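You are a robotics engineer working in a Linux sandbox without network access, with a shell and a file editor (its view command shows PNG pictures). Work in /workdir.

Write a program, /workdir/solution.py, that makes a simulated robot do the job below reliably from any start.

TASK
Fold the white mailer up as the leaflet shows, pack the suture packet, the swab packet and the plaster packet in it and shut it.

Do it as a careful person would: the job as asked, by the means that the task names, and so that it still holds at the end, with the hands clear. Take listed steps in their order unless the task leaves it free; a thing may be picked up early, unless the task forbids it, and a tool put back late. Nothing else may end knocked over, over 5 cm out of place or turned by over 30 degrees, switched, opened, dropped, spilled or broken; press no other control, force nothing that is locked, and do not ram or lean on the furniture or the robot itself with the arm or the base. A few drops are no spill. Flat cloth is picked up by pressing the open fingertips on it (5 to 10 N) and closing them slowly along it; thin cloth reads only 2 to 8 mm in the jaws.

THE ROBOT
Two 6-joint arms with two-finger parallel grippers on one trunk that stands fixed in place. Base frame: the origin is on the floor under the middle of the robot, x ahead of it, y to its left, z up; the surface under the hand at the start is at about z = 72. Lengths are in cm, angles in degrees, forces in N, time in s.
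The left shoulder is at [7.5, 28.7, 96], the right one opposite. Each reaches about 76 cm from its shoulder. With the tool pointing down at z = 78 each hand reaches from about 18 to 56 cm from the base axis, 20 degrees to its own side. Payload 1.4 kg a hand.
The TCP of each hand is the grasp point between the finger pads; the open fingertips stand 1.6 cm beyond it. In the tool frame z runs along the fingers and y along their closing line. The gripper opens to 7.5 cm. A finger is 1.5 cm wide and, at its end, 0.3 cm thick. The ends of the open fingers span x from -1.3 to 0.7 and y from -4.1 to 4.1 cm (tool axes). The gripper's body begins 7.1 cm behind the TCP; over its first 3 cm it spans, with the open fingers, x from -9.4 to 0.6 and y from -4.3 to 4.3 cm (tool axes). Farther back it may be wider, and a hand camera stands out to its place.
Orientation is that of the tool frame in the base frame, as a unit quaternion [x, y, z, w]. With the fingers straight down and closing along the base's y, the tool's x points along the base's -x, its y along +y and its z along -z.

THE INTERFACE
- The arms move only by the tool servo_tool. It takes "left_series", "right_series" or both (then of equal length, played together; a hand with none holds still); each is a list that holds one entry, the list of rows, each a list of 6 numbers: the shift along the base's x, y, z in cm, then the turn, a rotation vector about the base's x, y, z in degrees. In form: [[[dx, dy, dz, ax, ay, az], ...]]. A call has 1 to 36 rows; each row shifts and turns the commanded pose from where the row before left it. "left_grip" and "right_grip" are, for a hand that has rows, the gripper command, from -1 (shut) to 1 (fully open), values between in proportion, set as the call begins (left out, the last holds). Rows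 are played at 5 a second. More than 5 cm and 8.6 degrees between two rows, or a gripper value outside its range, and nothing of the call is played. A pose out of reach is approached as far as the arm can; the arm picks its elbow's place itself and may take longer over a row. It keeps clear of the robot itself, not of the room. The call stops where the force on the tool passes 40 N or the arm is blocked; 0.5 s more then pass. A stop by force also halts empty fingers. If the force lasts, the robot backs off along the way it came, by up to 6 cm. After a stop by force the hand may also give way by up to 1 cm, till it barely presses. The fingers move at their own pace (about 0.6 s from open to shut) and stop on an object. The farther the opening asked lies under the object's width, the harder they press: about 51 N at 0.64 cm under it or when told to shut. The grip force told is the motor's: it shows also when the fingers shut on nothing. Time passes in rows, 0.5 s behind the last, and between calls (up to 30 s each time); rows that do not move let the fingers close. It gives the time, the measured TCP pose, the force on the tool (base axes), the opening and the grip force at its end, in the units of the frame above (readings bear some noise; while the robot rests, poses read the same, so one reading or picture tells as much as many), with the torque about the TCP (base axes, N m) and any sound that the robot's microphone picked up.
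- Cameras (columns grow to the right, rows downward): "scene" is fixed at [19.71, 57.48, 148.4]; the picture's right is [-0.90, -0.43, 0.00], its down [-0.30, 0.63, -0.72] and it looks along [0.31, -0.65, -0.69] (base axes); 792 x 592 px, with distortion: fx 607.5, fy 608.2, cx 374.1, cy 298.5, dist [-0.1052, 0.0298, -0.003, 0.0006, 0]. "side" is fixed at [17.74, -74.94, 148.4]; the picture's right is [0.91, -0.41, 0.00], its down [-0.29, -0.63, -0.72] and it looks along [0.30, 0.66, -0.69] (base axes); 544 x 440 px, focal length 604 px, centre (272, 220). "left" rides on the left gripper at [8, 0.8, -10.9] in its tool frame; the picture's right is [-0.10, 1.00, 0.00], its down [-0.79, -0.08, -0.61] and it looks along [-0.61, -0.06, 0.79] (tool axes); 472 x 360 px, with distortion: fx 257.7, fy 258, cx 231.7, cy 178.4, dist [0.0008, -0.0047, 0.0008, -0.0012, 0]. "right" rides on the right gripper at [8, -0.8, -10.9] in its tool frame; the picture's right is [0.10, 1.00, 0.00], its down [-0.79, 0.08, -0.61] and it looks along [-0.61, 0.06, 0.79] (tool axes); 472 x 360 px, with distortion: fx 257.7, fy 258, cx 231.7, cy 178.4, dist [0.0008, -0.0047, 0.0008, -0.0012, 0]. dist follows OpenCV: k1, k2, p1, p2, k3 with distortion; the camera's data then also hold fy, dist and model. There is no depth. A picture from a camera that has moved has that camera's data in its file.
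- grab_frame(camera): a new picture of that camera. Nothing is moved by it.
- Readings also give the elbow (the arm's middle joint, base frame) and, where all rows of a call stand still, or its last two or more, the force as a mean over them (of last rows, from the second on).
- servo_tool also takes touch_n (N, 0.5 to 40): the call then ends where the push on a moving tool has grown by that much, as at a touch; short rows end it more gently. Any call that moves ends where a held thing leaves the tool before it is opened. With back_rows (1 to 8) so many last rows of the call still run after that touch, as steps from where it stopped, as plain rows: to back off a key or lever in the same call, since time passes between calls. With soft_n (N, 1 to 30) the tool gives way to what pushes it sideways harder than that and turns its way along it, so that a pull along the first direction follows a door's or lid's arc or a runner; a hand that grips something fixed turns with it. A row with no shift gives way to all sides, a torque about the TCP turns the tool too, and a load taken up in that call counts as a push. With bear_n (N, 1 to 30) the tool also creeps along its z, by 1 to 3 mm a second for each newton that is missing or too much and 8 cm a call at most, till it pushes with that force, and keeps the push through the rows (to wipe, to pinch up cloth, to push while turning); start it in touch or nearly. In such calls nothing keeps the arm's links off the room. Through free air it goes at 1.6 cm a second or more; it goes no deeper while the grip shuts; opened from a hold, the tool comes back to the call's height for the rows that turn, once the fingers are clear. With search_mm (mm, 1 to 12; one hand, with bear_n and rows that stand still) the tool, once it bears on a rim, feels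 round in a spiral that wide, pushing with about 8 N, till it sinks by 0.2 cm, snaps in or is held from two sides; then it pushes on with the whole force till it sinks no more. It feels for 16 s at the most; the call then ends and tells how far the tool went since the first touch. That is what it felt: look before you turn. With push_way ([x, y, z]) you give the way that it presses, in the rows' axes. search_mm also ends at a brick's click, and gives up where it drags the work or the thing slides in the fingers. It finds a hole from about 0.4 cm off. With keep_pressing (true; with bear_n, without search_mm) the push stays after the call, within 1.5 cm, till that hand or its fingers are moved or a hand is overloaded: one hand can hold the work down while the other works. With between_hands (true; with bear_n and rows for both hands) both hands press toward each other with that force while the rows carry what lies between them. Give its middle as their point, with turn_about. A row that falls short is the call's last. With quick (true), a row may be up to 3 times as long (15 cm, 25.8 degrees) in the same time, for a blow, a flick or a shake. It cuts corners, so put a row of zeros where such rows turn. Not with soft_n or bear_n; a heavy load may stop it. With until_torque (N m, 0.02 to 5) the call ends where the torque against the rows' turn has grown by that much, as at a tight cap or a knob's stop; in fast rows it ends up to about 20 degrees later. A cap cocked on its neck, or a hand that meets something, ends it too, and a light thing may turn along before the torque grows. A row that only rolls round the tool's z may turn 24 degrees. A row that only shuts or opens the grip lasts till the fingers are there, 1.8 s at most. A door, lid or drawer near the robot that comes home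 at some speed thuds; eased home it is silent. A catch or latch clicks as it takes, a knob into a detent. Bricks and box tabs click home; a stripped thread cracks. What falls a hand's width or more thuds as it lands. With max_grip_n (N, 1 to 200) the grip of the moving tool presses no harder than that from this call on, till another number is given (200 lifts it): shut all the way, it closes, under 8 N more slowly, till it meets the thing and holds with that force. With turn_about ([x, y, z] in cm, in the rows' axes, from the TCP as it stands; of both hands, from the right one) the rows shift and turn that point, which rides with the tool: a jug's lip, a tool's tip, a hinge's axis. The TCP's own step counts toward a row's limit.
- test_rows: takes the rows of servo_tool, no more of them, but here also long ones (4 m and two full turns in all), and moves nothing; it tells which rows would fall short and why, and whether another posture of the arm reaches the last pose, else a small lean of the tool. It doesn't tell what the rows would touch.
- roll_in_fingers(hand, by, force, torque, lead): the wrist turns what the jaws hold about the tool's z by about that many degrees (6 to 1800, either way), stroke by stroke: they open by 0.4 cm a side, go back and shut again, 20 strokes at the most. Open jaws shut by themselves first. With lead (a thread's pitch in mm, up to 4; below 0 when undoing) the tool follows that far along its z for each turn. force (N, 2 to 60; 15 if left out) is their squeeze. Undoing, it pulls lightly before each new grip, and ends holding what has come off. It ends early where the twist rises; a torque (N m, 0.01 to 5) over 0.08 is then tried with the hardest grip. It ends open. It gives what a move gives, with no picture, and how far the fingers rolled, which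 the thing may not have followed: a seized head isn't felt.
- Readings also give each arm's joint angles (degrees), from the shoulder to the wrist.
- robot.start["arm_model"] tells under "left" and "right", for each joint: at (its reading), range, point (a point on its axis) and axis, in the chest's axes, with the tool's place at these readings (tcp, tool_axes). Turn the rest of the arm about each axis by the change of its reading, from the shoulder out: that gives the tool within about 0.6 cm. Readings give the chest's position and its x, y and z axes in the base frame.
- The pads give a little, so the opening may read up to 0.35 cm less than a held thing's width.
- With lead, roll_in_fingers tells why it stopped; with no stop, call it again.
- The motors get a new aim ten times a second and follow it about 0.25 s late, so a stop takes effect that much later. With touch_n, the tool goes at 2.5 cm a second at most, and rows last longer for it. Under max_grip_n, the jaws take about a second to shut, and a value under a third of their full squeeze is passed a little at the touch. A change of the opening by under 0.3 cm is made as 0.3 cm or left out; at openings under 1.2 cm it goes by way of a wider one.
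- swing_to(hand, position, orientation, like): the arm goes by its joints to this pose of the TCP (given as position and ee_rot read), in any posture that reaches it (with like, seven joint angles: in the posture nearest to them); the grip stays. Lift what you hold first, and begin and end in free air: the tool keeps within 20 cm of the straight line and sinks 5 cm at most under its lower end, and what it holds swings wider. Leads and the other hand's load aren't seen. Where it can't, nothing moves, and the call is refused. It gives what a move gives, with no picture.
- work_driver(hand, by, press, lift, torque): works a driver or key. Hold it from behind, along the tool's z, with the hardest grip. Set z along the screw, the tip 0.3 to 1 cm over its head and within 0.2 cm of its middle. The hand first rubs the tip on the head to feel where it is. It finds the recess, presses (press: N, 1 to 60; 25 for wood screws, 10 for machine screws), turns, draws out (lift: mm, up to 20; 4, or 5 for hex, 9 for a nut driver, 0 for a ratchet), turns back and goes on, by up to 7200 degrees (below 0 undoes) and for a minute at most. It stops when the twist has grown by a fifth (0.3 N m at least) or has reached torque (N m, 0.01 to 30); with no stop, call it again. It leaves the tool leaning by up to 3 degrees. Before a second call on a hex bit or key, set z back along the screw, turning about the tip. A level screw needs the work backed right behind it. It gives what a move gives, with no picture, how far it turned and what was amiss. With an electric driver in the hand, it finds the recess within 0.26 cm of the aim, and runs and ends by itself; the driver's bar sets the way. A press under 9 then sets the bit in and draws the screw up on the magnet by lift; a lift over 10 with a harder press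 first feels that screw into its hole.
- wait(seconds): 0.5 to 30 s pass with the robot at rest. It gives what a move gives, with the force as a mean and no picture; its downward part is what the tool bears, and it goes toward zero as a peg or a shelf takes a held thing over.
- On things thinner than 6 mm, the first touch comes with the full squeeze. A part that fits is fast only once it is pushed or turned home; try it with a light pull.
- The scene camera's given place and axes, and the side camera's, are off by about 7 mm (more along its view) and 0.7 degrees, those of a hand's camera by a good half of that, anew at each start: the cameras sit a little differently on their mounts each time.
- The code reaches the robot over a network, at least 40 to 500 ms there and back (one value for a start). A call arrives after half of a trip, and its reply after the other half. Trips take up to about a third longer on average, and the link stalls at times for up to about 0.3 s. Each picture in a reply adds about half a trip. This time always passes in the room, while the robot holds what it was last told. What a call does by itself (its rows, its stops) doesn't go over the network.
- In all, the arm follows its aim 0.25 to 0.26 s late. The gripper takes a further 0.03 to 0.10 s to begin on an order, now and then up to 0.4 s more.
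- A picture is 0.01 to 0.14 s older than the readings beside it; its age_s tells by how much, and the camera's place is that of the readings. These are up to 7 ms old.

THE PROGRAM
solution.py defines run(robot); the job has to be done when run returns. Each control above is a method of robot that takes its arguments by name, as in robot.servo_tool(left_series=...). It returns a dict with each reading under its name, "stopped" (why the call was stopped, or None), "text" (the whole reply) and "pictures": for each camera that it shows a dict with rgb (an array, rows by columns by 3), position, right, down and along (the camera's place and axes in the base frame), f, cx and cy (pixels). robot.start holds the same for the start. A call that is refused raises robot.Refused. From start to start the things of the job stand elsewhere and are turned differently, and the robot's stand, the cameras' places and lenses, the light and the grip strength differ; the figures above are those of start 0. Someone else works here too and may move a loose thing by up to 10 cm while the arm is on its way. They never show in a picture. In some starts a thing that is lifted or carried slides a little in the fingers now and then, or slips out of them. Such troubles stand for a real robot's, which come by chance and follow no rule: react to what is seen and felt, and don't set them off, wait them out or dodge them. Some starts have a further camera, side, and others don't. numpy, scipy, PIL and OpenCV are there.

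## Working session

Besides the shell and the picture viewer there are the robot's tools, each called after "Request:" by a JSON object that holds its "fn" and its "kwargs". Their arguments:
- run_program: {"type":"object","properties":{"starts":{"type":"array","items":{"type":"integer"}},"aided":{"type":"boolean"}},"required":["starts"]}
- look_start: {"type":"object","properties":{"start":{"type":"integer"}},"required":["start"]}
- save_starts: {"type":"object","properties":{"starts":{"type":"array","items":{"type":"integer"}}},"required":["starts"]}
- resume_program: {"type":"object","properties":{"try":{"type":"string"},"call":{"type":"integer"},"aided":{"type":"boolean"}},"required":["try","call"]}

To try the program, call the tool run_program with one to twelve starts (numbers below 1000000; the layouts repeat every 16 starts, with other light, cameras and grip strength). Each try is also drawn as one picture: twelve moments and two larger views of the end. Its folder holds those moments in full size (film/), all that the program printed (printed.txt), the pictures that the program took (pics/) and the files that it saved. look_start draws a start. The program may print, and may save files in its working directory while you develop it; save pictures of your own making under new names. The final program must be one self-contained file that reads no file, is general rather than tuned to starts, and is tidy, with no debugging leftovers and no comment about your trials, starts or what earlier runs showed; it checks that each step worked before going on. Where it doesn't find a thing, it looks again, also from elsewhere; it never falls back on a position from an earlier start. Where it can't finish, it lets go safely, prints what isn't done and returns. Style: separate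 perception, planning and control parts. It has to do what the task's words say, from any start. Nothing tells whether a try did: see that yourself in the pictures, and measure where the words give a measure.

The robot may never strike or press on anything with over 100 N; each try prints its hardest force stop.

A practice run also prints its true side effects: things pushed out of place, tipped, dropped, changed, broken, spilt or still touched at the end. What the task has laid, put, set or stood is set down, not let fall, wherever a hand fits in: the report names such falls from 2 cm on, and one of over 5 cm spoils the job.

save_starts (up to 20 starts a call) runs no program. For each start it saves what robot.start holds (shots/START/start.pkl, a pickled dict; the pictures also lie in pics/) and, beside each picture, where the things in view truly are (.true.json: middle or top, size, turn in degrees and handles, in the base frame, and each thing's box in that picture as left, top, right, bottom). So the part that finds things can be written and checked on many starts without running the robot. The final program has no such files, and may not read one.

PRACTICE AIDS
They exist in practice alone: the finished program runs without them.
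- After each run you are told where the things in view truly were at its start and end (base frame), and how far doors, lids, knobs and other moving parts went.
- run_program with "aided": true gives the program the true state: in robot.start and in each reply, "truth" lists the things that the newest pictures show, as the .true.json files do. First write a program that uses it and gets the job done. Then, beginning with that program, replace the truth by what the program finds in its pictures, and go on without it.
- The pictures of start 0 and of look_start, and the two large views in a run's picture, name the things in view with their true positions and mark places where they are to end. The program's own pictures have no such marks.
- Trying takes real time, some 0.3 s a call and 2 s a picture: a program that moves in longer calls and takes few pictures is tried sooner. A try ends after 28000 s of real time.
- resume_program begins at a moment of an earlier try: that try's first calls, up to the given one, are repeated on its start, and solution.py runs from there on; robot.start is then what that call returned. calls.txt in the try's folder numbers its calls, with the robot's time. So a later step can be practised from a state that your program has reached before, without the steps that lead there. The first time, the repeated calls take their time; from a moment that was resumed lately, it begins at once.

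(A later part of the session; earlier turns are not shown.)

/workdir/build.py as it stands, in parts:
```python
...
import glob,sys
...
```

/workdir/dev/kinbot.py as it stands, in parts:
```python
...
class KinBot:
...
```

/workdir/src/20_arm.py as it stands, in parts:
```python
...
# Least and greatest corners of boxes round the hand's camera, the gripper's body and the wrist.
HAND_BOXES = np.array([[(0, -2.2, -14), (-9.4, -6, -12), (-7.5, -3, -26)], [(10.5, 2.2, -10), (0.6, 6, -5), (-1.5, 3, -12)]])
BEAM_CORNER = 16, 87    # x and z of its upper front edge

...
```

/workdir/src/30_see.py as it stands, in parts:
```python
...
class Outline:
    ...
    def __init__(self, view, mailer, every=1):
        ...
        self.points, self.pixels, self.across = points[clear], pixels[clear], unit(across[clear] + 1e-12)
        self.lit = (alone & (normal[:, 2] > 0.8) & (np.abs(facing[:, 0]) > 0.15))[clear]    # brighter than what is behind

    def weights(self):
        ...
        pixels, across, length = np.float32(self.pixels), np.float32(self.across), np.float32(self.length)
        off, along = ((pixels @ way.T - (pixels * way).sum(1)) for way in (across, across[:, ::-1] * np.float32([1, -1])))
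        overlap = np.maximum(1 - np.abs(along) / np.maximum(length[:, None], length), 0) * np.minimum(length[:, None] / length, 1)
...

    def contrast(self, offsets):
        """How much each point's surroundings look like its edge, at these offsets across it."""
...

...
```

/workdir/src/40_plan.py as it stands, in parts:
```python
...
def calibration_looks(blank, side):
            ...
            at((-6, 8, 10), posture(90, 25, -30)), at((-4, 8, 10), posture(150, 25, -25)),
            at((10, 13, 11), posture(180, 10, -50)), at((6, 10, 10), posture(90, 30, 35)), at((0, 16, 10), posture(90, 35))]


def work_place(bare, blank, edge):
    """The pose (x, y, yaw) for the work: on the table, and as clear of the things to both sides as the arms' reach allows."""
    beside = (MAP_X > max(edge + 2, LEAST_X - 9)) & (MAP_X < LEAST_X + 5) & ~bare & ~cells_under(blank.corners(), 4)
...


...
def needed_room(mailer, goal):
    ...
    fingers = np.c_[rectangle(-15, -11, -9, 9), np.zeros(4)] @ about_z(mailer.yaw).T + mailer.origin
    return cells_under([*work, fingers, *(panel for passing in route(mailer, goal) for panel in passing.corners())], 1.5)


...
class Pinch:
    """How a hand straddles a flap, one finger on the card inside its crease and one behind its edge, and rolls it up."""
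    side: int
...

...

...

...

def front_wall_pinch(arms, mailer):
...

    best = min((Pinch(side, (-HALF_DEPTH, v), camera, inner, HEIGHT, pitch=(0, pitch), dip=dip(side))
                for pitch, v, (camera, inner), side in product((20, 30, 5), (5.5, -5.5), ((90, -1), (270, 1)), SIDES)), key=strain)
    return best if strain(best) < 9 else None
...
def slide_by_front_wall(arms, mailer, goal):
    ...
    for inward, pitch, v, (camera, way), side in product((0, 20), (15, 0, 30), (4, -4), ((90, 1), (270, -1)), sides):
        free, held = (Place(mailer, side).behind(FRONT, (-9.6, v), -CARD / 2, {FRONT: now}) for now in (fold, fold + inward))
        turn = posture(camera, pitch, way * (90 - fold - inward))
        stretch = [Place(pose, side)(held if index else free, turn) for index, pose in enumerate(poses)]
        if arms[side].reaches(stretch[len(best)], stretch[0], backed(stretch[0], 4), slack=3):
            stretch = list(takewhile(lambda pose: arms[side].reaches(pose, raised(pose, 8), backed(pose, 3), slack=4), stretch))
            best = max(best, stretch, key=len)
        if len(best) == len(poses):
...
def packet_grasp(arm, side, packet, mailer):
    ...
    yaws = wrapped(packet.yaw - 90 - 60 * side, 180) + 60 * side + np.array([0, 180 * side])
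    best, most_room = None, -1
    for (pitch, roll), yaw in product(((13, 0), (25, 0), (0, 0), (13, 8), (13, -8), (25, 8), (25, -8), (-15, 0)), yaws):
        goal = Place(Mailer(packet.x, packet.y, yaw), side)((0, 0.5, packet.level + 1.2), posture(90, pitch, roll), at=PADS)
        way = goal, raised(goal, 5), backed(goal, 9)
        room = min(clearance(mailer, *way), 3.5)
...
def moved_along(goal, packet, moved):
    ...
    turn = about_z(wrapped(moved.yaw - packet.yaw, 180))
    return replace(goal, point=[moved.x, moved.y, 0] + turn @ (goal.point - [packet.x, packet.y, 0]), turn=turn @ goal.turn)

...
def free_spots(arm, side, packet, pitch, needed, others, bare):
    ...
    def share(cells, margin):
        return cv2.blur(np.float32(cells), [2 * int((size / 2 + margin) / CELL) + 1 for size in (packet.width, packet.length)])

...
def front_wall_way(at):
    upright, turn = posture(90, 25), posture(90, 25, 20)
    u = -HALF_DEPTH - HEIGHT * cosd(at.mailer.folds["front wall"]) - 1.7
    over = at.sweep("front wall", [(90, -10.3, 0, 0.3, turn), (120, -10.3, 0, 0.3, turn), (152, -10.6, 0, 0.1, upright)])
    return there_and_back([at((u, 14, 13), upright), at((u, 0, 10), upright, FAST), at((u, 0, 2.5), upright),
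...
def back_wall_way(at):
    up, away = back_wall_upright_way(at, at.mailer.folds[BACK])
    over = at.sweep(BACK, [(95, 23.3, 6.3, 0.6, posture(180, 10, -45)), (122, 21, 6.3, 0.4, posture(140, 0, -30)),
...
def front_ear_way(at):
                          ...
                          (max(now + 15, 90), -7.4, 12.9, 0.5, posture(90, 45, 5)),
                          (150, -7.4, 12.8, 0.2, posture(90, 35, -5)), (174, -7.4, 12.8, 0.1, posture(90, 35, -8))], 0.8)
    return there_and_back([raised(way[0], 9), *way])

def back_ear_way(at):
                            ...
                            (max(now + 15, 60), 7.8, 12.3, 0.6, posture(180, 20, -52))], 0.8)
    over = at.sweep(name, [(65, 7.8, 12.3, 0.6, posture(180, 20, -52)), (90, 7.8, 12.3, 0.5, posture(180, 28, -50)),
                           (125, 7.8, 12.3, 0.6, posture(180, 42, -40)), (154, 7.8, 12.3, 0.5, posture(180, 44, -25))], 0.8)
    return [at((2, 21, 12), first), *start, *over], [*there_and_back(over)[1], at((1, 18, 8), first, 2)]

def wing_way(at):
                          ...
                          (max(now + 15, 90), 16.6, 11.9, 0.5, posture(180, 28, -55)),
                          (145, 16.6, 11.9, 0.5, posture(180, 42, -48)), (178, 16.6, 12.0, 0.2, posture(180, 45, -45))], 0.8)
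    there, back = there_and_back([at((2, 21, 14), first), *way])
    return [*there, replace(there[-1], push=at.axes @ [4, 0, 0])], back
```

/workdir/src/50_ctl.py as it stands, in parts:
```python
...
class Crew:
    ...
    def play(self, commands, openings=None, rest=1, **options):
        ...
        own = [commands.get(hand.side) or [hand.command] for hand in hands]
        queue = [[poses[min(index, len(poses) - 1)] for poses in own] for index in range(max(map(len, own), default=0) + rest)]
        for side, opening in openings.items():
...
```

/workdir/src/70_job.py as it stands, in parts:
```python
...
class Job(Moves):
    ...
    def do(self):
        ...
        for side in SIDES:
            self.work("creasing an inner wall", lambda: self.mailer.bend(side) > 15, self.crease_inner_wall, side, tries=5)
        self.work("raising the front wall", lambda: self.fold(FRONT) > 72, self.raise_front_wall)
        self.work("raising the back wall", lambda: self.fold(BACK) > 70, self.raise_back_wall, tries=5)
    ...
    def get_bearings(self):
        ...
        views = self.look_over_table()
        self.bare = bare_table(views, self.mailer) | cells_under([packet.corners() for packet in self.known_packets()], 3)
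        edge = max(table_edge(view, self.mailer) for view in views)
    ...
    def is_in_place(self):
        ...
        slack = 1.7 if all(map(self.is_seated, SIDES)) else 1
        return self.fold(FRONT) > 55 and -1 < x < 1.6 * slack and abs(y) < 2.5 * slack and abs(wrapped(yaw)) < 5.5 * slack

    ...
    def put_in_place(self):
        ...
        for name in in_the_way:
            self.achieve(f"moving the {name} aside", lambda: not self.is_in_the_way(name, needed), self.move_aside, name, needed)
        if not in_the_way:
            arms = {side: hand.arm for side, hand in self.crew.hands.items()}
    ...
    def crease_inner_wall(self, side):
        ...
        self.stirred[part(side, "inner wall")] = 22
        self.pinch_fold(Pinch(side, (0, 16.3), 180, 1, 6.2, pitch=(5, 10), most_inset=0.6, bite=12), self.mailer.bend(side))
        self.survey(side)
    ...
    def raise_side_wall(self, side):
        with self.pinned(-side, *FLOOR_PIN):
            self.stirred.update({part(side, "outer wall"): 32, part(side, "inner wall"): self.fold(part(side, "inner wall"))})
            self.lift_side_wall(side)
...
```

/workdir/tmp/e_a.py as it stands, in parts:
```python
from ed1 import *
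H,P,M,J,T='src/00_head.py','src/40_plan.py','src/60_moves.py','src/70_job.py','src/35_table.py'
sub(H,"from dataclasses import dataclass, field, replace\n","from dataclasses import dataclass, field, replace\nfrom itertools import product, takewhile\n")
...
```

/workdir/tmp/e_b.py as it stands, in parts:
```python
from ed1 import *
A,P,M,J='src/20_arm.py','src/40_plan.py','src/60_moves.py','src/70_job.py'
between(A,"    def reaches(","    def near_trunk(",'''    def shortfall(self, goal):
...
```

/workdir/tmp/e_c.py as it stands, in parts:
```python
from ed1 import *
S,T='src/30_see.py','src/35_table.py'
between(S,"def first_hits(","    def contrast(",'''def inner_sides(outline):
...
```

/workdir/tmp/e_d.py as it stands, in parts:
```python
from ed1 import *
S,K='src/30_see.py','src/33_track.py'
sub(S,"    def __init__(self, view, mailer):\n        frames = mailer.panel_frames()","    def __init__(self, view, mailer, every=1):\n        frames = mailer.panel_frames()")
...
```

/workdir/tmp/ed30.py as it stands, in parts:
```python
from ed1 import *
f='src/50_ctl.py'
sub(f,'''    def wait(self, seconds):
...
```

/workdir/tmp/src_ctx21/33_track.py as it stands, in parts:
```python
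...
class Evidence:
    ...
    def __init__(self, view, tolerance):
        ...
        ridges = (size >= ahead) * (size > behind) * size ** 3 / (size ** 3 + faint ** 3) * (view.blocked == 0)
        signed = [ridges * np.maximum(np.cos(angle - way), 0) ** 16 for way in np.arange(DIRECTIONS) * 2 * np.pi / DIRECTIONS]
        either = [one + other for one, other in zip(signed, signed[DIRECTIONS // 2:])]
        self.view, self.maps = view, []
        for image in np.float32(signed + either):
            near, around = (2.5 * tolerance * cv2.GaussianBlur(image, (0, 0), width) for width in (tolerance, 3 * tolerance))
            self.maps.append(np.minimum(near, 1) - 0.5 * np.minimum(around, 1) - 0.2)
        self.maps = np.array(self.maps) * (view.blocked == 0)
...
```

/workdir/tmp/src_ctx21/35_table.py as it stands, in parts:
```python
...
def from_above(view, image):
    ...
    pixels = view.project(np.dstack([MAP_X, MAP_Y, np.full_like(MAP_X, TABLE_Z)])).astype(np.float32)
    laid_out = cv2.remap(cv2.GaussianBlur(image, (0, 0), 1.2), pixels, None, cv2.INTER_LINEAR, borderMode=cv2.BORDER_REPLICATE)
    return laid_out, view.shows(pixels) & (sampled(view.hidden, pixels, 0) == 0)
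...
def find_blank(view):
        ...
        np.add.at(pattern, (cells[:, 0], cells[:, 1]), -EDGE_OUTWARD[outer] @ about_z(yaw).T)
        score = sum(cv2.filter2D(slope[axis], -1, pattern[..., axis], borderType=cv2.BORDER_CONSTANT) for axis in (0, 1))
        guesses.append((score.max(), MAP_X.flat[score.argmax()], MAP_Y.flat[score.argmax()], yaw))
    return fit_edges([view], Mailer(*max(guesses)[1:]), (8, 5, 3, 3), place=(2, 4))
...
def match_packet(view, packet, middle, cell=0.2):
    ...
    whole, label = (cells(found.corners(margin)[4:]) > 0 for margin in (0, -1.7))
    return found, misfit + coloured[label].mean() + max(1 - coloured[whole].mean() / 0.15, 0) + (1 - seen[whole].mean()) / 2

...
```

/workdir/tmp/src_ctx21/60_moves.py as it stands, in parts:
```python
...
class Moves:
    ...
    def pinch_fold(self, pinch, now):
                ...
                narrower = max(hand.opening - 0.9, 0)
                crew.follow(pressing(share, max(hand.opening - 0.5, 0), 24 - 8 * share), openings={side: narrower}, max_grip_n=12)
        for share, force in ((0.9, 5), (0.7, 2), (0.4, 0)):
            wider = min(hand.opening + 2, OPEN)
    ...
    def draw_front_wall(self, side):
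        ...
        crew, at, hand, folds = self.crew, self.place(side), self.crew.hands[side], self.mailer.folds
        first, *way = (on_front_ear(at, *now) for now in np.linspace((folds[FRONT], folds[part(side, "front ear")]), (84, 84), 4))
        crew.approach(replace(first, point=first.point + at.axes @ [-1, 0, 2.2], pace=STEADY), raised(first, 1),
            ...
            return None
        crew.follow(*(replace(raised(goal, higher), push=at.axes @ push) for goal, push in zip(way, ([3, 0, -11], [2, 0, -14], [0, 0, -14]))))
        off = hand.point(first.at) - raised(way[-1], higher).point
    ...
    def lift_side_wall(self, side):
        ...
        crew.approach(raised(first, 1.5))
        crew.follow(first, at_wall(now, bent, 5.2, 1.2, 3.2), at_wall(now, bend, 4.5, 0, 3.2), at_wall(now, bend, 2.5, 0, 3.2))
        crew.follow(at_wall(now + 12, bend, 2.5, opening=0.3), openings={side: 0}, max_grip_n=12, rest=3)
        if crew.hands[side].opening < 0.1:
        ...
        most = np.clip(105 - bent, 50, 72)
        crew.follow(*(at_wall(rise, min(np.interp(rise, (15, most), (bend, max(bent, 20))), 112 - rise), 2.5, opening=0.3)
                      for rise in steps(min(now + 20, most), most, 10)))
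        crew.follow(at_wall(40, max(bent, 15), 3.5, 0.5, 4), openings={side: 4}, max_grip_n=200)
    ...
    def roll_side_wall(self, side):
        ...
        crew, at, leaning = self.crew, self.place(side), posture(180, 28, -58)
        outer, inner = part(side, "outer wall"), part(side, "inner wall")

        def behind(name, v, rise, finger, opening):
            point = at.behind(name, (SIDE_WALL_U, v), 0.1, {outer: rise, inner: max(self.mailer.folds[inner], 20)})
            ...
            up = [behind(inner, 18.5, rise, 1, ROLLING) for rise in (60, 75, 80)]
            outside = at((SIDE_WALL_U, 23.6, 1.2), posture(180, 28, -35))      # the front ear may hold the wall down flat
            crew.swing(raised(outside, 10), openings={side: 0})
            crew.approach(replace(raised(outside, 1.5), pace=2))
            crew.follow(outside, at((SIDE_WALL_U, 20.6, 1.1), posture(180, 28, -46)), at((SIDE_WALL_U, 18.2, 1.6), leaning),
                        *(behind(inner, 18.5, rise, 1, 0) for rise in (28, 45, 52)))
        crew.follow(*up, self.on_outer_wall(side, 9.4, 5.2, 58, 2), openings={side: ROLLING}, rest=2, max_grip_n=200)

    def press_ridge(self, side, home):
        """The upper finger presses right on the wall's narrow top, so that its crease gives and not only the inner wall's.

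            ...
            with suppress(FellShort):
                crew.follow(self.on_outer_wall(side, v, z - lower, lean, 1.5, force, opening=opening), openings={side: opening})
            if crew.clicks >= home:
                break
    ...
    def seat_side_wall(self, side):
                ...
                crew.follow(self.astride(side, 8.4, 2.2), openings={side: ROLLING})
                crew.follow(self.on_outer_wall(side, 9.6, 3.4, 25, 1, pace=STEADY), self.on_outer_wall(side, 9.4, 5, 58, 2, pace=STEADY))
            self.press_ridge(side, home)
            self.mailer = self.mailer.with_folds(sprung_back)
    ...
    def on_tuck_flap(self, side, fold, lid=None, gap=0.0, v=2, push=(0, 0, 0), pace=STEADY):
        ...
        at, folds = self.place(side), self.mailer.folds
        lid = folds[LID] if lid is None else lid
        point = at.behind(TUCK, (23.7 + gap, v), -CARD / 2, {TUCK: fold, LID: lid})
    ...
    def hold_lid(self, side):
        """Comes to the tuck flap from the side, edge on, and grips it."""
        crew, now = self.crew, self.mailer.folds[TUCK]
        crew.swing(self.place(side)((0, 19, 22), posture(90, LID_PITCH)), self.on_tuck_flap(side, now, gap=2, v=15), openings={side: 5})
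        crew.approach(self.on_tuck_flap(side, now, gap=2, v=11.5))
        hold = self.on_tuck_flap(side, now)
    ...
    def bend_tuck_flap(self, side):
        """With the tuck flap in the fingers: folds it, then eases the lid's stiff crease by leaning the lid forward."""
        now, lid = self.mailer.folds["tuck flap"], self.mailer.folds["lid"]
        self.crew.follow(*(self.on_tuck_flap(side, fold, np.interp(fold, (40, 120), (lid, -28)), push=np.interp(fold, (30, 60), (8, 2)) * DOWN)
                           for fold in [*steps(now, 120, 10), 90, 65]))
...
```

```bash
cd /workdir && cp -r src tmp/src_prewrap && cat > tmp/ed2.py <<'EOF'
from ed1 import *
f='src/20_arm.py'
sub(f,'''(-7.5, -3, -26)], [(10.5''','''(-7.5, -3, -26)],
                       [(10.5''')
f='src/30_see.py'
sub(f,'''        self.lit = (alone & (normal[:, 2] > 0.8) & (np.abs(facing[:, 0]) > 0.15))[clear]    # brighter than what is behind
''','''        # Edges of panels that face up are brighter than what is behind them.
        self.lit = (alone & (normal[:, 2] > 0.8) & (np.abs(facing[:, 0]) > 0.15))[clear]
''')
between(f,'        off, along = ((pixels @ way.T','    def contrast','''        lengthwise = across[:, ::-1] * np.float32([1, -1])
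        off, along = (np.abs(pixels @ way.T - (pixels * way).sum(1)) for way in (across, lengthwise))
        overlap = np.maximum(1 - along / np.maximum(length[:, None], length), 0)
        overlap *= np.minimum(length[:, None] / length, 1)
        sharing = (overlap * np.clip(2 - off / 2, 0, 1) * (across @ across.T) ** 2).sum(0)
        return np.minimum(length, 10) / np.maximum(sharing, 1)

''')
f='src/33_track.py'
sub(f,'''** 16 for way in np.arange(DIRECTIONS) * 2 * np.pi / DIRECTIONS]''','''** 16
                  for way in np.arange(DIRECTIONS) * 2 * np.pi / DIRECTIONS]''')
sub(f,'''(0, 0), width) for width in (tolerance, 3 * tolerance))''','''(0, 0), width)
                            for width in (tolerance, 3 * tolerance))''')
f='src/35_table.py'
sub(f,'''    laid_out = cv2.remap(cv2.GaussianBlur(image, (0, 0), 1.2), pixels, None,''','''    smooth = cv2.GaussianBlur(image, (0, 0), 1.2)
    laid_out = cv2.remap(smooth, pixels, None,''')
sub(f,'''borderType=cv2.BORDER_CONSTANT) for axis in (0, 1))''','''borderType=cv2.BORDER_CONSTANT)
                    for axis in (0, 1))''')
sub(f,'''    return found, misfit + coloured[label].mean() + max(1 - coloured[whole].mean() / 0.15, 0) + (1 - seen[whole].mean()) / 2''',
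'''    colourless, unseen = max(1 - coloured[whole].mean() / 0.15, 0), 1 - seen[whole].mean()
    return found, misfit + coloured[label].mean() + colourless + unseen / 2''')
f='src/40_plan.py'
sub(f,'''posture(90, 30, 35)), at((0, 16, 10), posture(90, 35))]''','''posture(90, 30, 35)),
            at((0, 16, 10), posture(90, 35))]''')
sub(f,'''for the work: on the table, and as clear of the things to both sides as the arms' reach allows.''','''for the work: on the table, and as clear of the things beside it as the reach allows.''')
sub(f,'''    return cells_under([*work, fingers, *(panel for passing in route(mailer, goal) for panel in passing.corners())], 1.5)''',
'''    passed = [panel for passing in route(mailer, goal) for panel in passing.corners()]
    return cells_under([*work, fingers, *passed], 1.5)''')
sub(f,'''How a hand straddles a flap, one finger on the card inside its crease and one behind its edge, and rolls it up.''','''How a hand rolls a flap up, with one finger on the card inside its crease and one behind its edge.''')
sub(f,'''    best = min((Pinch(side, (-HALF_DEPTH, v), camera, inner, HEIGHT, pitch=(0, pitch), dip=dip(side))
                for pitch, v, (camera, inner), side in product((20, 30, 5), (5.5, -5.5), ((90, -1), (270, 1)), SIDES)), key=strain)''',
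'''    choices = product((20, 30, 5), (5.5, -5.5), ((90, -1), (270, 1)), SIDES)
    best = min((Pinch(side, (-HALF_DEPTH, v), camera, inner, HEIGHT, pitch=(0, pitch), dip=dip(side))
                for pitch, v, (camera, inner), side in choices), key=strain)''')
sub(f,'''{FRONT: now}) for now in (fold, fold + inward))''','''{FRONT: now})
                      for now in (fold, fold + inward))''')
sub(f,'''        if arms[side].reaches(stretch[len(best)], stretch[0], backed(stretch[0], 4), slack=3):
            stretch = list(takewhile(lambda pose: arms[side].reaches(pose, raised(pose, 8), backed(pose, 3), slack=4), stretch))
            best = max(best, stretch, key=len)''','''        if arms[side].reaches(stretch[len(best)], stretch[0], backed(stretch[0], 4), slack=3):
            within = takewhile(lambda at: arms[side].reaches(at, raised(at, 8), backed(at, 3), slack=4), stretch)
            best = max(best, list(within), key=len)''')
between(f,'    best, most_room = None, -1','        way = goal, raised','''    leans = (13, 0), (25, 0), (0, 0), (13, 8), (13, -8), (25, 8), (25, -8), (-15, 0)
    best, most_room = None, -1
    for (pitch, roll), yaw in product(leans, yaws):
        at = Place(Mailer(packet.x, packet.y, yaw), side)
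        goal = at((0, 0.5, packet.level + 1.2), posture(90, pitch, roll), at=PADS)
''')
sub(f,'''    return replace(goal, point=[moved.x, moved.y, 0] + turn @ (goal.point - [packet.x, packet.y, 0]), turn=turn @ goal.turn)''',
'''    point = [moved.x, moved.y, 0] + turn @ (goal.point - [packet.x, packet.y, 0])
    return replace(goal, point=point, turn=turn @ goal.turn)''')
sub(f,'''        return cv2.blur(np.float32(cells), [2 * int((size / 2 + margin) / CELL) + 1 for size in (packet.width, packet.length)])''',
'''        window = [2 * int((size / 2 + margin) / CELL) + 1 for size in (packet.width, packet.length)]
        return cv2.blur(np.float32(cells), window)''')
sub(f,'''at.sweep("front wall", [(90, -10.3''','''at.sweep(FRONT, [(90, -10.3''')
sub(f,'''cosd(at.mailer.folds["front wall"])''','''cosd(at.mailer.folds[FRONT])''')
sub(f,'''posture(90, 35, -5)), (174,''','''posture(90, 35, -5)),
                          (174,''')
sub(f,'''    over = at.sweep(name, [(65, 7.8, 12.3, 0.6, posture(180, 20, -52)), (90, 7.8, 12.3, 0.5, posture(180, 28, -50)),
                           (125, 7.8, 12.3, 0.6, posture(180, 42, -40)), (154,''','''    over = at.sweep(name, [(65, 7.8, 12.3, 0.6, posture(180, 20, -52)), (90, 7.8, 12.3, 0.5, posture(180, 28, -50)),
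                           (125, 7.8, 12.3, 0.6, posture(180, 42, -40)),
                           (154,''')
sub(f,'''posture(180, 42, -48)), (178,''','''posture(180, 42, -48)),
                          (178,''')
f='src/50_ctl.py'
sub(f,'''        queue = [[poses[min(index, len(poses) - 1)] for poses in own] for index in range(max(map(len, own), default=0) + rest)]''',
'''        count = max(map(len, own), default=0) + rest
        queue = [[poses[min(index, len(poses) - 1)] for poses in own] for index in range(count)]''')
f='src/60_moves.py'
sub(f,'''24 - 8 * share), openings={side: narrower}, max_grip_n=12)''','''24 - 8 * share),
                            openings={side: narrower}, max_grip_n=12)''')
sub(f,'''        first, *way = (on_front_ear(at, *now) for now in np.linspace((folds[FRONT], folds[part(side, "front ear")]), (84, 84), 4))''',
'''        stages = np.linspace((folds[FRONT], folds[part(side, "front ear")]), (84, 84), 4)
        first, *way = (on_front_ear(at, *stage) for stage in stages)''')
sub(f,'''        crew.follow(*(replace(raised(goal, higher), push=at.axes @ push) for goal, push in zip(way, ([3, 0, -11], [2, 0, -14], [0, 0, -14]))))''',
'''        pushes = [3, 0, -11], [2, 0, -14], [0, 0, -14]
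        crew.follow(*(replace(raised(goal, higher), push=at.axes @ push) for goal, push in zip(way, pushes)))''')
sub(f,'''at_wall(now, bent, 5.2, 1.2, 3.2), at_wall(now, bend, 4.5''','''at_wall(now, bent, 5.2, 1.2, 3.2),
                    at_wall(now, bend, 4.5''')
sub(f,'''        crew.follow(*(at_wall(rise, min(np.interp(rise, (15, most), (bend, max(bent, 20))), 112 - rise), 2.5, opening=0.3)
                      for rise in steps(min(now + 20, most), most, 10)))''','''        rises = steps(min(now + 20, most), most, 10)
        bends = np.minimum(np.interp(rises, (15, most), (bend, max(bent, 20))), 112 - rises)
        crew.follow(*(at_wall(*stage, 2.5, opening=0.3) for stage in zip(rises, bends)))''')
sub(f,'''posture(180, 28, -35))      # the front ear may hold the wall down flat''','''posture(180, 28, -35))  # the front ear may hold the wall down flat''')
sub(f,'''posture(180, 28, -46)), at((SIDE_WALL_U, 18.2, 1.6), leaning),
                        *(''','''posture(180, 28, -46)),
                        at((SIDE_WALL_U, 18.2, 1.6), leaning),
                        *(''')
sub(f,'''The upper finger presses right on the wall's narrow top, so that its crease gives and not only the inner wall's.''','''The upper finger presses on the wall's narrow top, so that its crease gives and not only the inner wall's.''')
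sub(f,'''force, opening=opening), openings={side: opening})''','''force, opening=opening),
                            openings={side: opening})''')
sub(f,'''25, 1, pace=STEADY), self.on_outer_wall(side, 9.4, 5''','''25, 1, pace=STEADY),
                            self.on_outer_wall(side, 9.4, 5''')
sub(f,'''self.on_tuck_flap(side, now, gap=2, v=15), openings={side: 5})''','''self.on_tuck_flap(side, now, gap=2, v=15),
                   openings={side: 5})''')
sub(f,'''(lid, -28)), push=np.interp(fold, (30, 60), (8, 2)) * DOWN)''','''(lid, -28)),
                                             push=np.interp(fold, (30, 60), (8, 2)) * DOWN)''')
sub(f,'''force * DOWN, STEADY), openings={side: opening})''','''force * DOWN, STEADY),
                        openings={side: opening})''')
sub(f,'''One finger keeps the tuck flap bent just enough to pass the front wall while the other brings the lid down.''','''One finger keeps the tuck flap bent enough to pass the front wall while the other brings the lid down.''')
between(f,'        over = [at(at.behind("tuck flap", (26.4','        first = replace(over[0]','''        over = [at(at.behind(TUCK, (26.4, LID_V), 0, {TUCK: fold, LID: now - back + 0.15 * (fold - bent)}), turn, 0.6,
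                   rotation([0, -30, 0]) @ [0, 0, -2], fingertip(turn, 1, widest)) for fold in steps(bent, 108, 12)]
''')
for g in('src/60_moves.py','src/33_track.py'):
  for a,b in(('folds["tuck flap"]','folds[TUCK]'),('folds["lid"]','folds[LID]'),('folds["back wall"]','folds[BACK]'),('behind("lid"','behind(LID'),('{"lid": lid','{LID: lid')):
    s=open(g).read(); open(g,'w').write(s.replace(a,b))
f='src/70_job.py'
sub(f,'''self.crease_inner_wall, side, tries=5)''','''self.crease_inner_wall, side,
                      tries=5)''')
sub(f,'''        self.bare = bare_table(views, self.mailer) | cells_under([packet.corners() for packet in self.known_packets()], 3)''',
'''        round_packets = cells_under([packet.corners() for packet in self.known_packets()], 3)
        self.bare = bare_table(views, self.mailer) | round_packets''')
sub(f,'''        return self.fold(FRONT) > 55 and -1 < x < 1.6 * slack and abs(y) < 2.5 * slack and abs(wrapped(yaw)) < 5.5 * slack''',
'''        near = -1 < x < 1.6 * slack and abs(y) < 2.5 * slack and abs(wrapped(yaw)) < 5.5 * slack
        return near and self.fold(FRONT) > 55''')
sub(f,'''lambda: not self.is_in_the_way(name, needed), self.move_aside, name, needed)''','''lambda: not self.is_in_the_way(name, needed),
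                         self.move_aside, name, needed)''')
sub(f,'''        self.pinch_fold(Pinch(side, (0, 16.3), 180, 1, 6.2, pitch=(5, 10), most_inset=0.6, bite=12), self.mailer.bend(side))''',
'''        pinch = Pinch(side, (0, 16.3), 180, 1, 6.2, pitch=(5, 10), most_inset=0.6, bite=12)
        self.pinch_fold(pinch, self.mailer.bend(side))''')
sub(f,'''        with self.pinned(-side, *FLOOR_PIN):
            self.stirred.update({part(side, "outer wall"): 32, part(side, "inner wall"): self.fold(part(side, "inner wall"))})''',
'''        outer, inner = part(side, "outer wall"), part(side, "inner wall")
        with self.pinned(-side, *FLOOR_PIN):
            self.stirred.update({outer: 32, inner: self.fold(inner)})''')
EOF
PYTHONPATH=tmp python3 tmp/ed2.py; python3 build.py; for f in src/*.py; do awk -v f=$f 'length>120{print f":"NR": "$0}' $f; done
cat > tmp/eq.py <<'EOF'
"hash of a dry run's rows and of a few fits: must not change by tidying"
import sys,hashlib; sys.path.insert(0,'/workdir/dev')
import r3,kinbot
from kinbot import *
from vw import revive,ck
bots=[]; _i=KinBot.__init__
def init(s,*a,**k): _i(s,*a,**k); s.check=False; bots.append(s)
KinBot.__init__=init
fp=load.find_packet
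r3.dry(3,True); r3.dry(12,True)
for b in bots: print(len(b.trace),round(sum(np.abs(q['left']).sum()+np.abs(q['right']).sum()+g['left']+g['right'] for _,_,q,g in b.trace),3))
V=ck.load_all('/workdir/runs/060_start113/views.pkl',load.__dict__)
for n,c,w,T,M,P,st,fn,ages in [v for v in V if v[7]=='survey'][::12]: print(track_mailer([revive(w)],M,st).mailer.pose.sum().round(5),end=' ')
print(find_blank(revive(V[0][2])).mailer.pose,[round(fp(revive(V[0][2]),p)[1],5) for p in PACKETS])
EOF
cd tmp; python3 eq.py > new.txt 2>&1; cd ..; mv src src_new; cp -r tmp/src_prewrap src; cd tmp; python3 eq.py > old.txt 2>&1; cd ..; rm -r src; mv src_new src; cat tmp/new.txt; diff tmp/old.txt tmp/new.txt && echo SAME
```

```text
3 t1862 x42 drag1 pin1,5.5,90,20 slide1>0 slide1>0 p13 p13 p13 {} box 9 ()
12 t1912 x42 p13 sut->39,34 p13 swa->50,35 pin-1,-5.5,270,20 slide-1>15 slide1>0 slide1>0 p13 p13 p13 {} box 9 ()
6284 3988403.107
6449 4083473.527
27.21525 36.31952 40.97103 38.99284 39.09842 [ 39.71 -18.88   7.5 ] [np.float64(0.44112), 0.72, np.float64(0.16406)]
SAME
```

```bash
cd /workdir && python3 build.py && cp -r src tmp/src_ctx22 && cp solution.py tmp/solution_061.py && grep -c "dev\b" solution.py; python3 -c "import solution"
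```

```text
0
```

Request:
{"fn": "run_program", "kwargs": {"starts": [128,129,130,131,132,133,134,135,136,137,138,139]}}

```text
start 128: the program ran to its end; ended at 1349 s after 509 calls; force stops 0; side effects: none; picture: runs/061_start128/film.png
truly, at the start (base frame, cm): white mailer middle [43.9, -9.8, 72.1], turned -96.0 degrees; suture packet middle [37.3, 21.8, 72.8], turned -168.0 degrees; white mailer inside top [44.3, -9.9, 72.3], turned -96.0 degrees; swab packet middle [52.5, 19.5, 72.8], turned -168.0 degrees; plaster packet middle [55.4, -38.9, 72.8], turned -78.0 degrees; white mailer right front ear middle [34.3, -20.2, 72.1], turned to -0.0 degrees (shut 90.0, open 0.0); white mailer right outer wall middle [42.5, -22.3, 72.1], turned to -0.0 degrees (shut 90.0, open 0.0); white mailer right wall top middle [42.1, -25.7, 72.1], turned to 0.0 degrees (shut 90.0, open 0.0); white mailer front wall middle [35.5, -8.9, 72.1], turned to 0.0 degrees (shut 90.0, open 0.0); white mailer right inner wall middle [41.8, -29.1, 72.1], turned to 0.0 degrees (shut 90.0, open 0.0); white mailer left front ear middle [36.9, 2.4, 72.1], turned to -0.0 degrees (shut 90.0, open 0.0); white mailer right back ear middle [51.0, -22.1, 72.1], turned to 0.0 degrees (shut 90.0, open 0.0); white mailer back wall middle [52.5, -10.8, 72.1], turned to -0.0 degrees (shut 90.0, open 0.0); white mailer left wall top middle [45.7, 6.1, 72.1], turned to 0.0 degrees (shut 90.0, open 0.0); white mailer left outer wall middle [45.4, 2.6, 72.1], turned to -0.0 degrees (shut 90.0, open 0.0); white mailer left inner wall middle [46.1, 9.5, 72.1], turned to 0.0 degrees (shut 90.0, open 0.0)
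truly, at the end (base frame, cm): white mailer middle [41.8, 1.8, 72.1], turned -92.0 degrees; suture packet middle [43.9, 1.6, 73.1], turned 88.0 degrees; swab packet middle [43.5, 2.0, 74.7], turned 88.0 degrees; plaster packet middle [43.2, 1.3, 76.3], turned 88.0 degrees; hank block middle [38.9, 48.7, 73.4], turned -89.0 degrees; white mailer left wall top middle [42.1, 10.8, 78.5], turned to 80.8 degrees (shut 90.0, open 0.0); white mailer right wall top middle [41.5, -7.2, 78.4], turned to 93.2 degrees (shut 90.0, open 0.0); white mailer left outer wall middle [42.1, 11.1, 75.3], turned to 89.6 degrees (shut 90.0, open 0.0); white mailer left inner wall middle [42.1, 10.4, 75.5], turned to 98.5 degrees (shut 90.0, open 0.0); white mailer left lid wing middle [42.2, 9.9, 75.9], turned to 92.8 degrees (shut 90.0, open 0.0); white mailer right front ear middle [38.4, -7.1, 75.2], turned to 89.5 degrees (shut 90.0, open 0.0); white mailer right outer wall middle [41.5, -7.6, 75.3], turned to 89.6 degrees (shut 90.0, open 0.0); white mailer left back ear middle [45.0, 10.7, 75.1], turned to 89.5 degrees (shut 90.0, open 0.0); white mailer right inner wall middle [41.5, -6.8, 75.3], turned to 86.2 degrees (shut 90.0, open 0.0); white mailer right lid wing middle [41.6, -6.3, 75.9], turned to 93.5 degrees (shut 90.0, open 0.0); domed lid middle [53.3, 50.0, 75.5], turned -90.0 degrees
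truly, parts that move: white mailer right front ear turns from 90 (shut) to 0 (open) degrees: -0 at the start, -2.2 to 161 on the way, 89.5 at the end; white mailer right outer wall turns from 90 (shut) to 0 (open) degrees: -0 at the start, -2.9 to 90.4 on the way, 89.6 at the end; white mailer right wall top turns from 90 (shut) to 0 (open) degrees: 0 at the start, -5.4 to 98.2 on the way, 93.2 at the end; white mailer front wall turns from 90 (shut) to 0 (open) degrees: 0 at the start, 0 to 128.7 on the way, 89.2 at the end; white mailer right inner wall turns from 90 (shut) to 0 (open) degrees: 0 at the start, 0 to 111.1 on the way, 86.2 at the end; white mailer left front ear turns from 90 (shut) to 0 (open) degrees: -0 at the start, -0 to 159.8 on the way, 89.5 at the end; white mailer right back ear turns from 90 (shut) to 0 (open) degrees: 0 at the start, -11.2 to 146.6 on the way, 89.5 at the end; white mailer back wall turns from 90 (shut) to 0 (open) degrees: -0 at the start, -0.1 to 142.5 on the way, 91.2 at the end
The mailer is folded, packed and shut.

start 129: the program ran to its end; ended at 1239 s after 517 calls; force stops 1, the hardest at 40 N; side effects: none; picture: runs/061_start129/film.png
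truly, at the start (base frame, cm): white mailer middle [38.6, -18.8, 72.1], turned -83.0 degrees; suture packet middle [59.6, 19.8, 72.8], turned -78.0 degrees; white mailer inside top [39.0, -18.8, 72.3], turned -83.0 degrees; swab packet middle [58.6, 2.9, 72.8], turned 59.0 degrees; plaster packet middle [53.3, -44.8, 72.8], turned -49.0 degrees; suture hank middle [33.8, 39.1, 75.7], turned -90.0 degrees; suture hank middle [33.8, 42.1, 75.7], turned -90.0 degrees; suture hank middle [33.8, 36.1, 75.7], turned -90.0 degrees; suture hank middle [33.8, 45.1, 75.7], turned -90.0 degrees; suture hank middle [33.8, 48.1, 75.7], turned -90.0 degrees; suture hank middle [33.8, 51.1, 75.7], turned -90.0 degrees; hank block middle [33.8, 43.5, 73.4], turned -90.0 degrees; white mailer right front ear middle [31.6, -31.1, 72.1], turned to -0.0 degrees (shut 90.0, open 0.0); white mailer front wall middle [30.2, -19.8, 72.1], turned to 0.0 degrees (shut 90.0, open 0.0); white mailer right outer wall middle [40.1, -31.2, 72.1], turned to -0.0 degrees (shut 90.0, open 0.0); domed lid middle [48.3, 45.0, 75.5], turned -90.0 degrees
truly, at the end (base frame, cm): white mailer middle [42.2, 1.2, 72.1], turned -93.0 degrees; suture packet middle [44.5, 1.5, 73.1], turned -94.0 degrees; swab packet middle [44.3, 1.3, 74.7], turned -94.0 degrees; plaster packet middle [42.9, -0.2, 76.3], turned 87.0 degrees; suture hank middle [33.8, 36.1, 75.7], turned -90.0 degrees; suture hank middle [33.8, 39.1, 75.7], turned -90.0 degrees; suture hank middle [33.8, 42.1, 75.7], turned -90.0 degrees; suture hank middle [33.8, 45.1, 75.7], turned -90.0 degrees; suture hank middle [33.8, 48.1, 75.7], turned -90.0 degrees; hank block middle [33.8, 43.5, 73.4], turned -90.0 degrees; suture hank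 middle [33.8, 51.1, 75.7], turned -90.0 degrees; domed lid middle [48.3, 45.0, 75.5], turned -90.0 degrees; white mailer left wall top middle [42.7, 10.2, 78.5], turned to 82.4 degrees (shut 90.0, open 0.0); white mailer left front ear middle [39.6, 10.3, 75.2], turned to 89.5 degrees (shut 90.0, open 0.0); white mailer right wall top middle [41.6, -7.8, 78.4], turned to 93.0 degrees (shut 90.0, open 0.0); white mailer left outer wall middle [42.7, 10.5, 75.3], turned to 89.6 degrees (shut 90.0, open 0.0)
truly, parts that move: white mailer right front ear turns from 90 (shut) to 0 (open) degrees: -0 at the start, -2.6 to 163.3 on the way, 89.5 at the end; white mailer front wall turns from 90 (shut) to 0 (open) degrees: 0 at the start, 0 to 135.7 on the way, 89.3 at the end; white mailer right outer wall turns from 90 (shut) to 0 (open) degrees: -0 at the start, -2.8 to 90.4 on the way, 89.6 at the end; white mailer right wall top turns from 90 (shut) to 0 (open) degrees: 0 at the start, -5.1 to 95.2 on the way, 93 at the end; white mailer right inner wall turns from 90 (shut) to 0 (open) degrees: 0 at the start, 0 to 111.4 on the way, 86.3 at the end; white mailer left inner wall turns from 90 (shut) to 0 (open) degrees: 0 at the start, 0 to 107.8 on the way, 96.9 at the end; white mailer left wall top turns from 90 (shut) to 0 (open) degrees: 0 at the start, -5.2 to 98.1 on the way, 82.4 at the end; white mailer left outer wall turns from 90 (shut) to 0 (open) degrees: -0 at the start, -1.5 to 90.4 on the way, 89.6 at the end
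The mailer is folded, packed and shut.

start 130: the program ran to its end; ended at 1106 s after 464 calls; force stops 0; side effects: none; picture: runs/061_start130/film.png
truly, at the start (base frame, cm): white mailer middle [34.4, 11.7, 72.1], turned -78.0 degrees; suture packet middle [40.5, 43.8, 72.8], turned 6.0 degrees; white mailer inside top [34.8, 11.7, 72.3], turned -78.0 degrees; swab packet middle [51.6, 38.7, 72.8], turned -119.0 degrees; plaster packet middle [37.2, -29.3, 72.8], turned -15.0 degrees; white mailer right front ear middle [28.6, -1.2, 72.1], turned to -0.0 degrees (shut 90.0, open 0.0); suture hank middle [33.8, 60.1, 75.7], turned -90.0 degrees; suture hank middle [33.8, 63.1, 75.7], turned -90.0 degrees; suture hank middle [33.8, 57.1, 75.7], turned -90.0 degrees; suture hank middle [33.8, 66.1, 75.7], turned -90.0 degrees; suture hank middle [33.8, 54.1, 75.7], turned -90.0 degrees; white mailer right outer wall middle [37.0, -0.6, 72.1], turned to -0.0 degrees (shut 90.0, open 0.0); white mailer right wall top middle [37.8, -4.0, 72.1], turned to 0.0 degrees (shut 90.0, open 0.0); suture hank middle [33.8, 51.1, 75.7], turned -90.0 degrees; white mailer front wall middle [26.1, 9.9, 72.1], turned to -0.0 degrees (shut 90.0, open 0.0); white mailer right inner wall middle [38.5, -7.3, 72.1], turned to 0.0 degrees (shut 90.0, open 0.0)
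truly, at the end (base frame, cm): white mailer middle [41.1, 1.2, 72.1], turned -92.0 degrees; suture packet middle [43.0, 1.5, 73.1], turned -92.0 degrees; white mailer inside top [41.5, 1.2, 72.3], turned -92.0 degrees; swab packet middle [42.9, 2.1, 74.7], turned 89.0 degrees; plaster packet middle [42.1, 0.5, 76.3], turned 88.0 degrees; suture hank middle [33.8, 51.1, 75.7], turned -90.0 degrees; suture hank middle [33.8, 54.1, 75.7], turned -90.0 degrees; white mailer left wall top middle [41.3, 10.2, 78.5], turned to 81.4 degrees (shut 90.0, open 0.0); suture hank middle [33.8, 57.1, 75.7], turned -90.0 degrees; white mailer right wall top middle [40.8, -7.8, 78.5], turned to 84.8 degrees (shut 90.0, open 0.0); white mailer left front ear middle [38.3, 10.3, 75.2], turned to 89.5 degrees (shut 90.0, open 0.0); white mailer left outer wall middle [41.3, 10.6, 75.3], turned to 89.6 degrees (shut 90.0, open 0.0); white mailer left inner wall middle [41.3, 9.9, 75.5], turned to 97.9 degrees (shut 90.0, open 0.0); white mailer left lid wing middle [41.4, 9.3, 75.9], turned to 92.3 degrees (shut 90.0, open 0.0); suture hank middle [33.8, 60.1, 75.7], turned -90.0 degrees; white mailer right outer wall middle [40.8, -8.1, 75.3], turned to 89.6 degrees (shut 90.0, open 0.0)
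truly, parts that move: white mailer right front ear turns from 90 (shut) to 0 (open) degrees: -0 at the start, -0 to 163.3 on the way, 89.5 at the end; white mailer right outer wall turns from 90 (shut) to 0 (open) degrees: -0 at the start, -3.1 to 90.4 on the way, 89.6 at the end; white mailer right wall top turns from 90 (shut) to 0 (open) degrees: 0 at the start, -5.3 to 97.5 on the way, 84.8 at the end; white mailer front wall turns from 90 (shut) to 0 (open) degrees: -0 at the start, -0 to 133.7 on the way, 89.2 at the end; white mailer right inner wall turns from 90 (shut) to 0 (open) degrees: 0 at the start, -0.1 to 106.6 on the way, 94.6 at the end; white mailer left inner wall turns from 90 (shut) to 0 (open) degrees: 0 at the start, 0 to 110.5 on the way, 97.9 at the end; white mailer left wall top turns from 90 (shut) to 0 (open) degrees: 0 at the start, -5.2 to 98.2 on the way, 81.4 at the end; white mailer left outer wall turns from 90 (shut) to 0 (open) degrees: -0 at the start, -1.5 to 90.4 on the way, 89.6 at the end
The mailer is folded, packed and shut.

start 131: the program ran to its end; ended at 1103 s after 467 calls; force stops 0; side effects: none; picture: runs/061_start131/film.png
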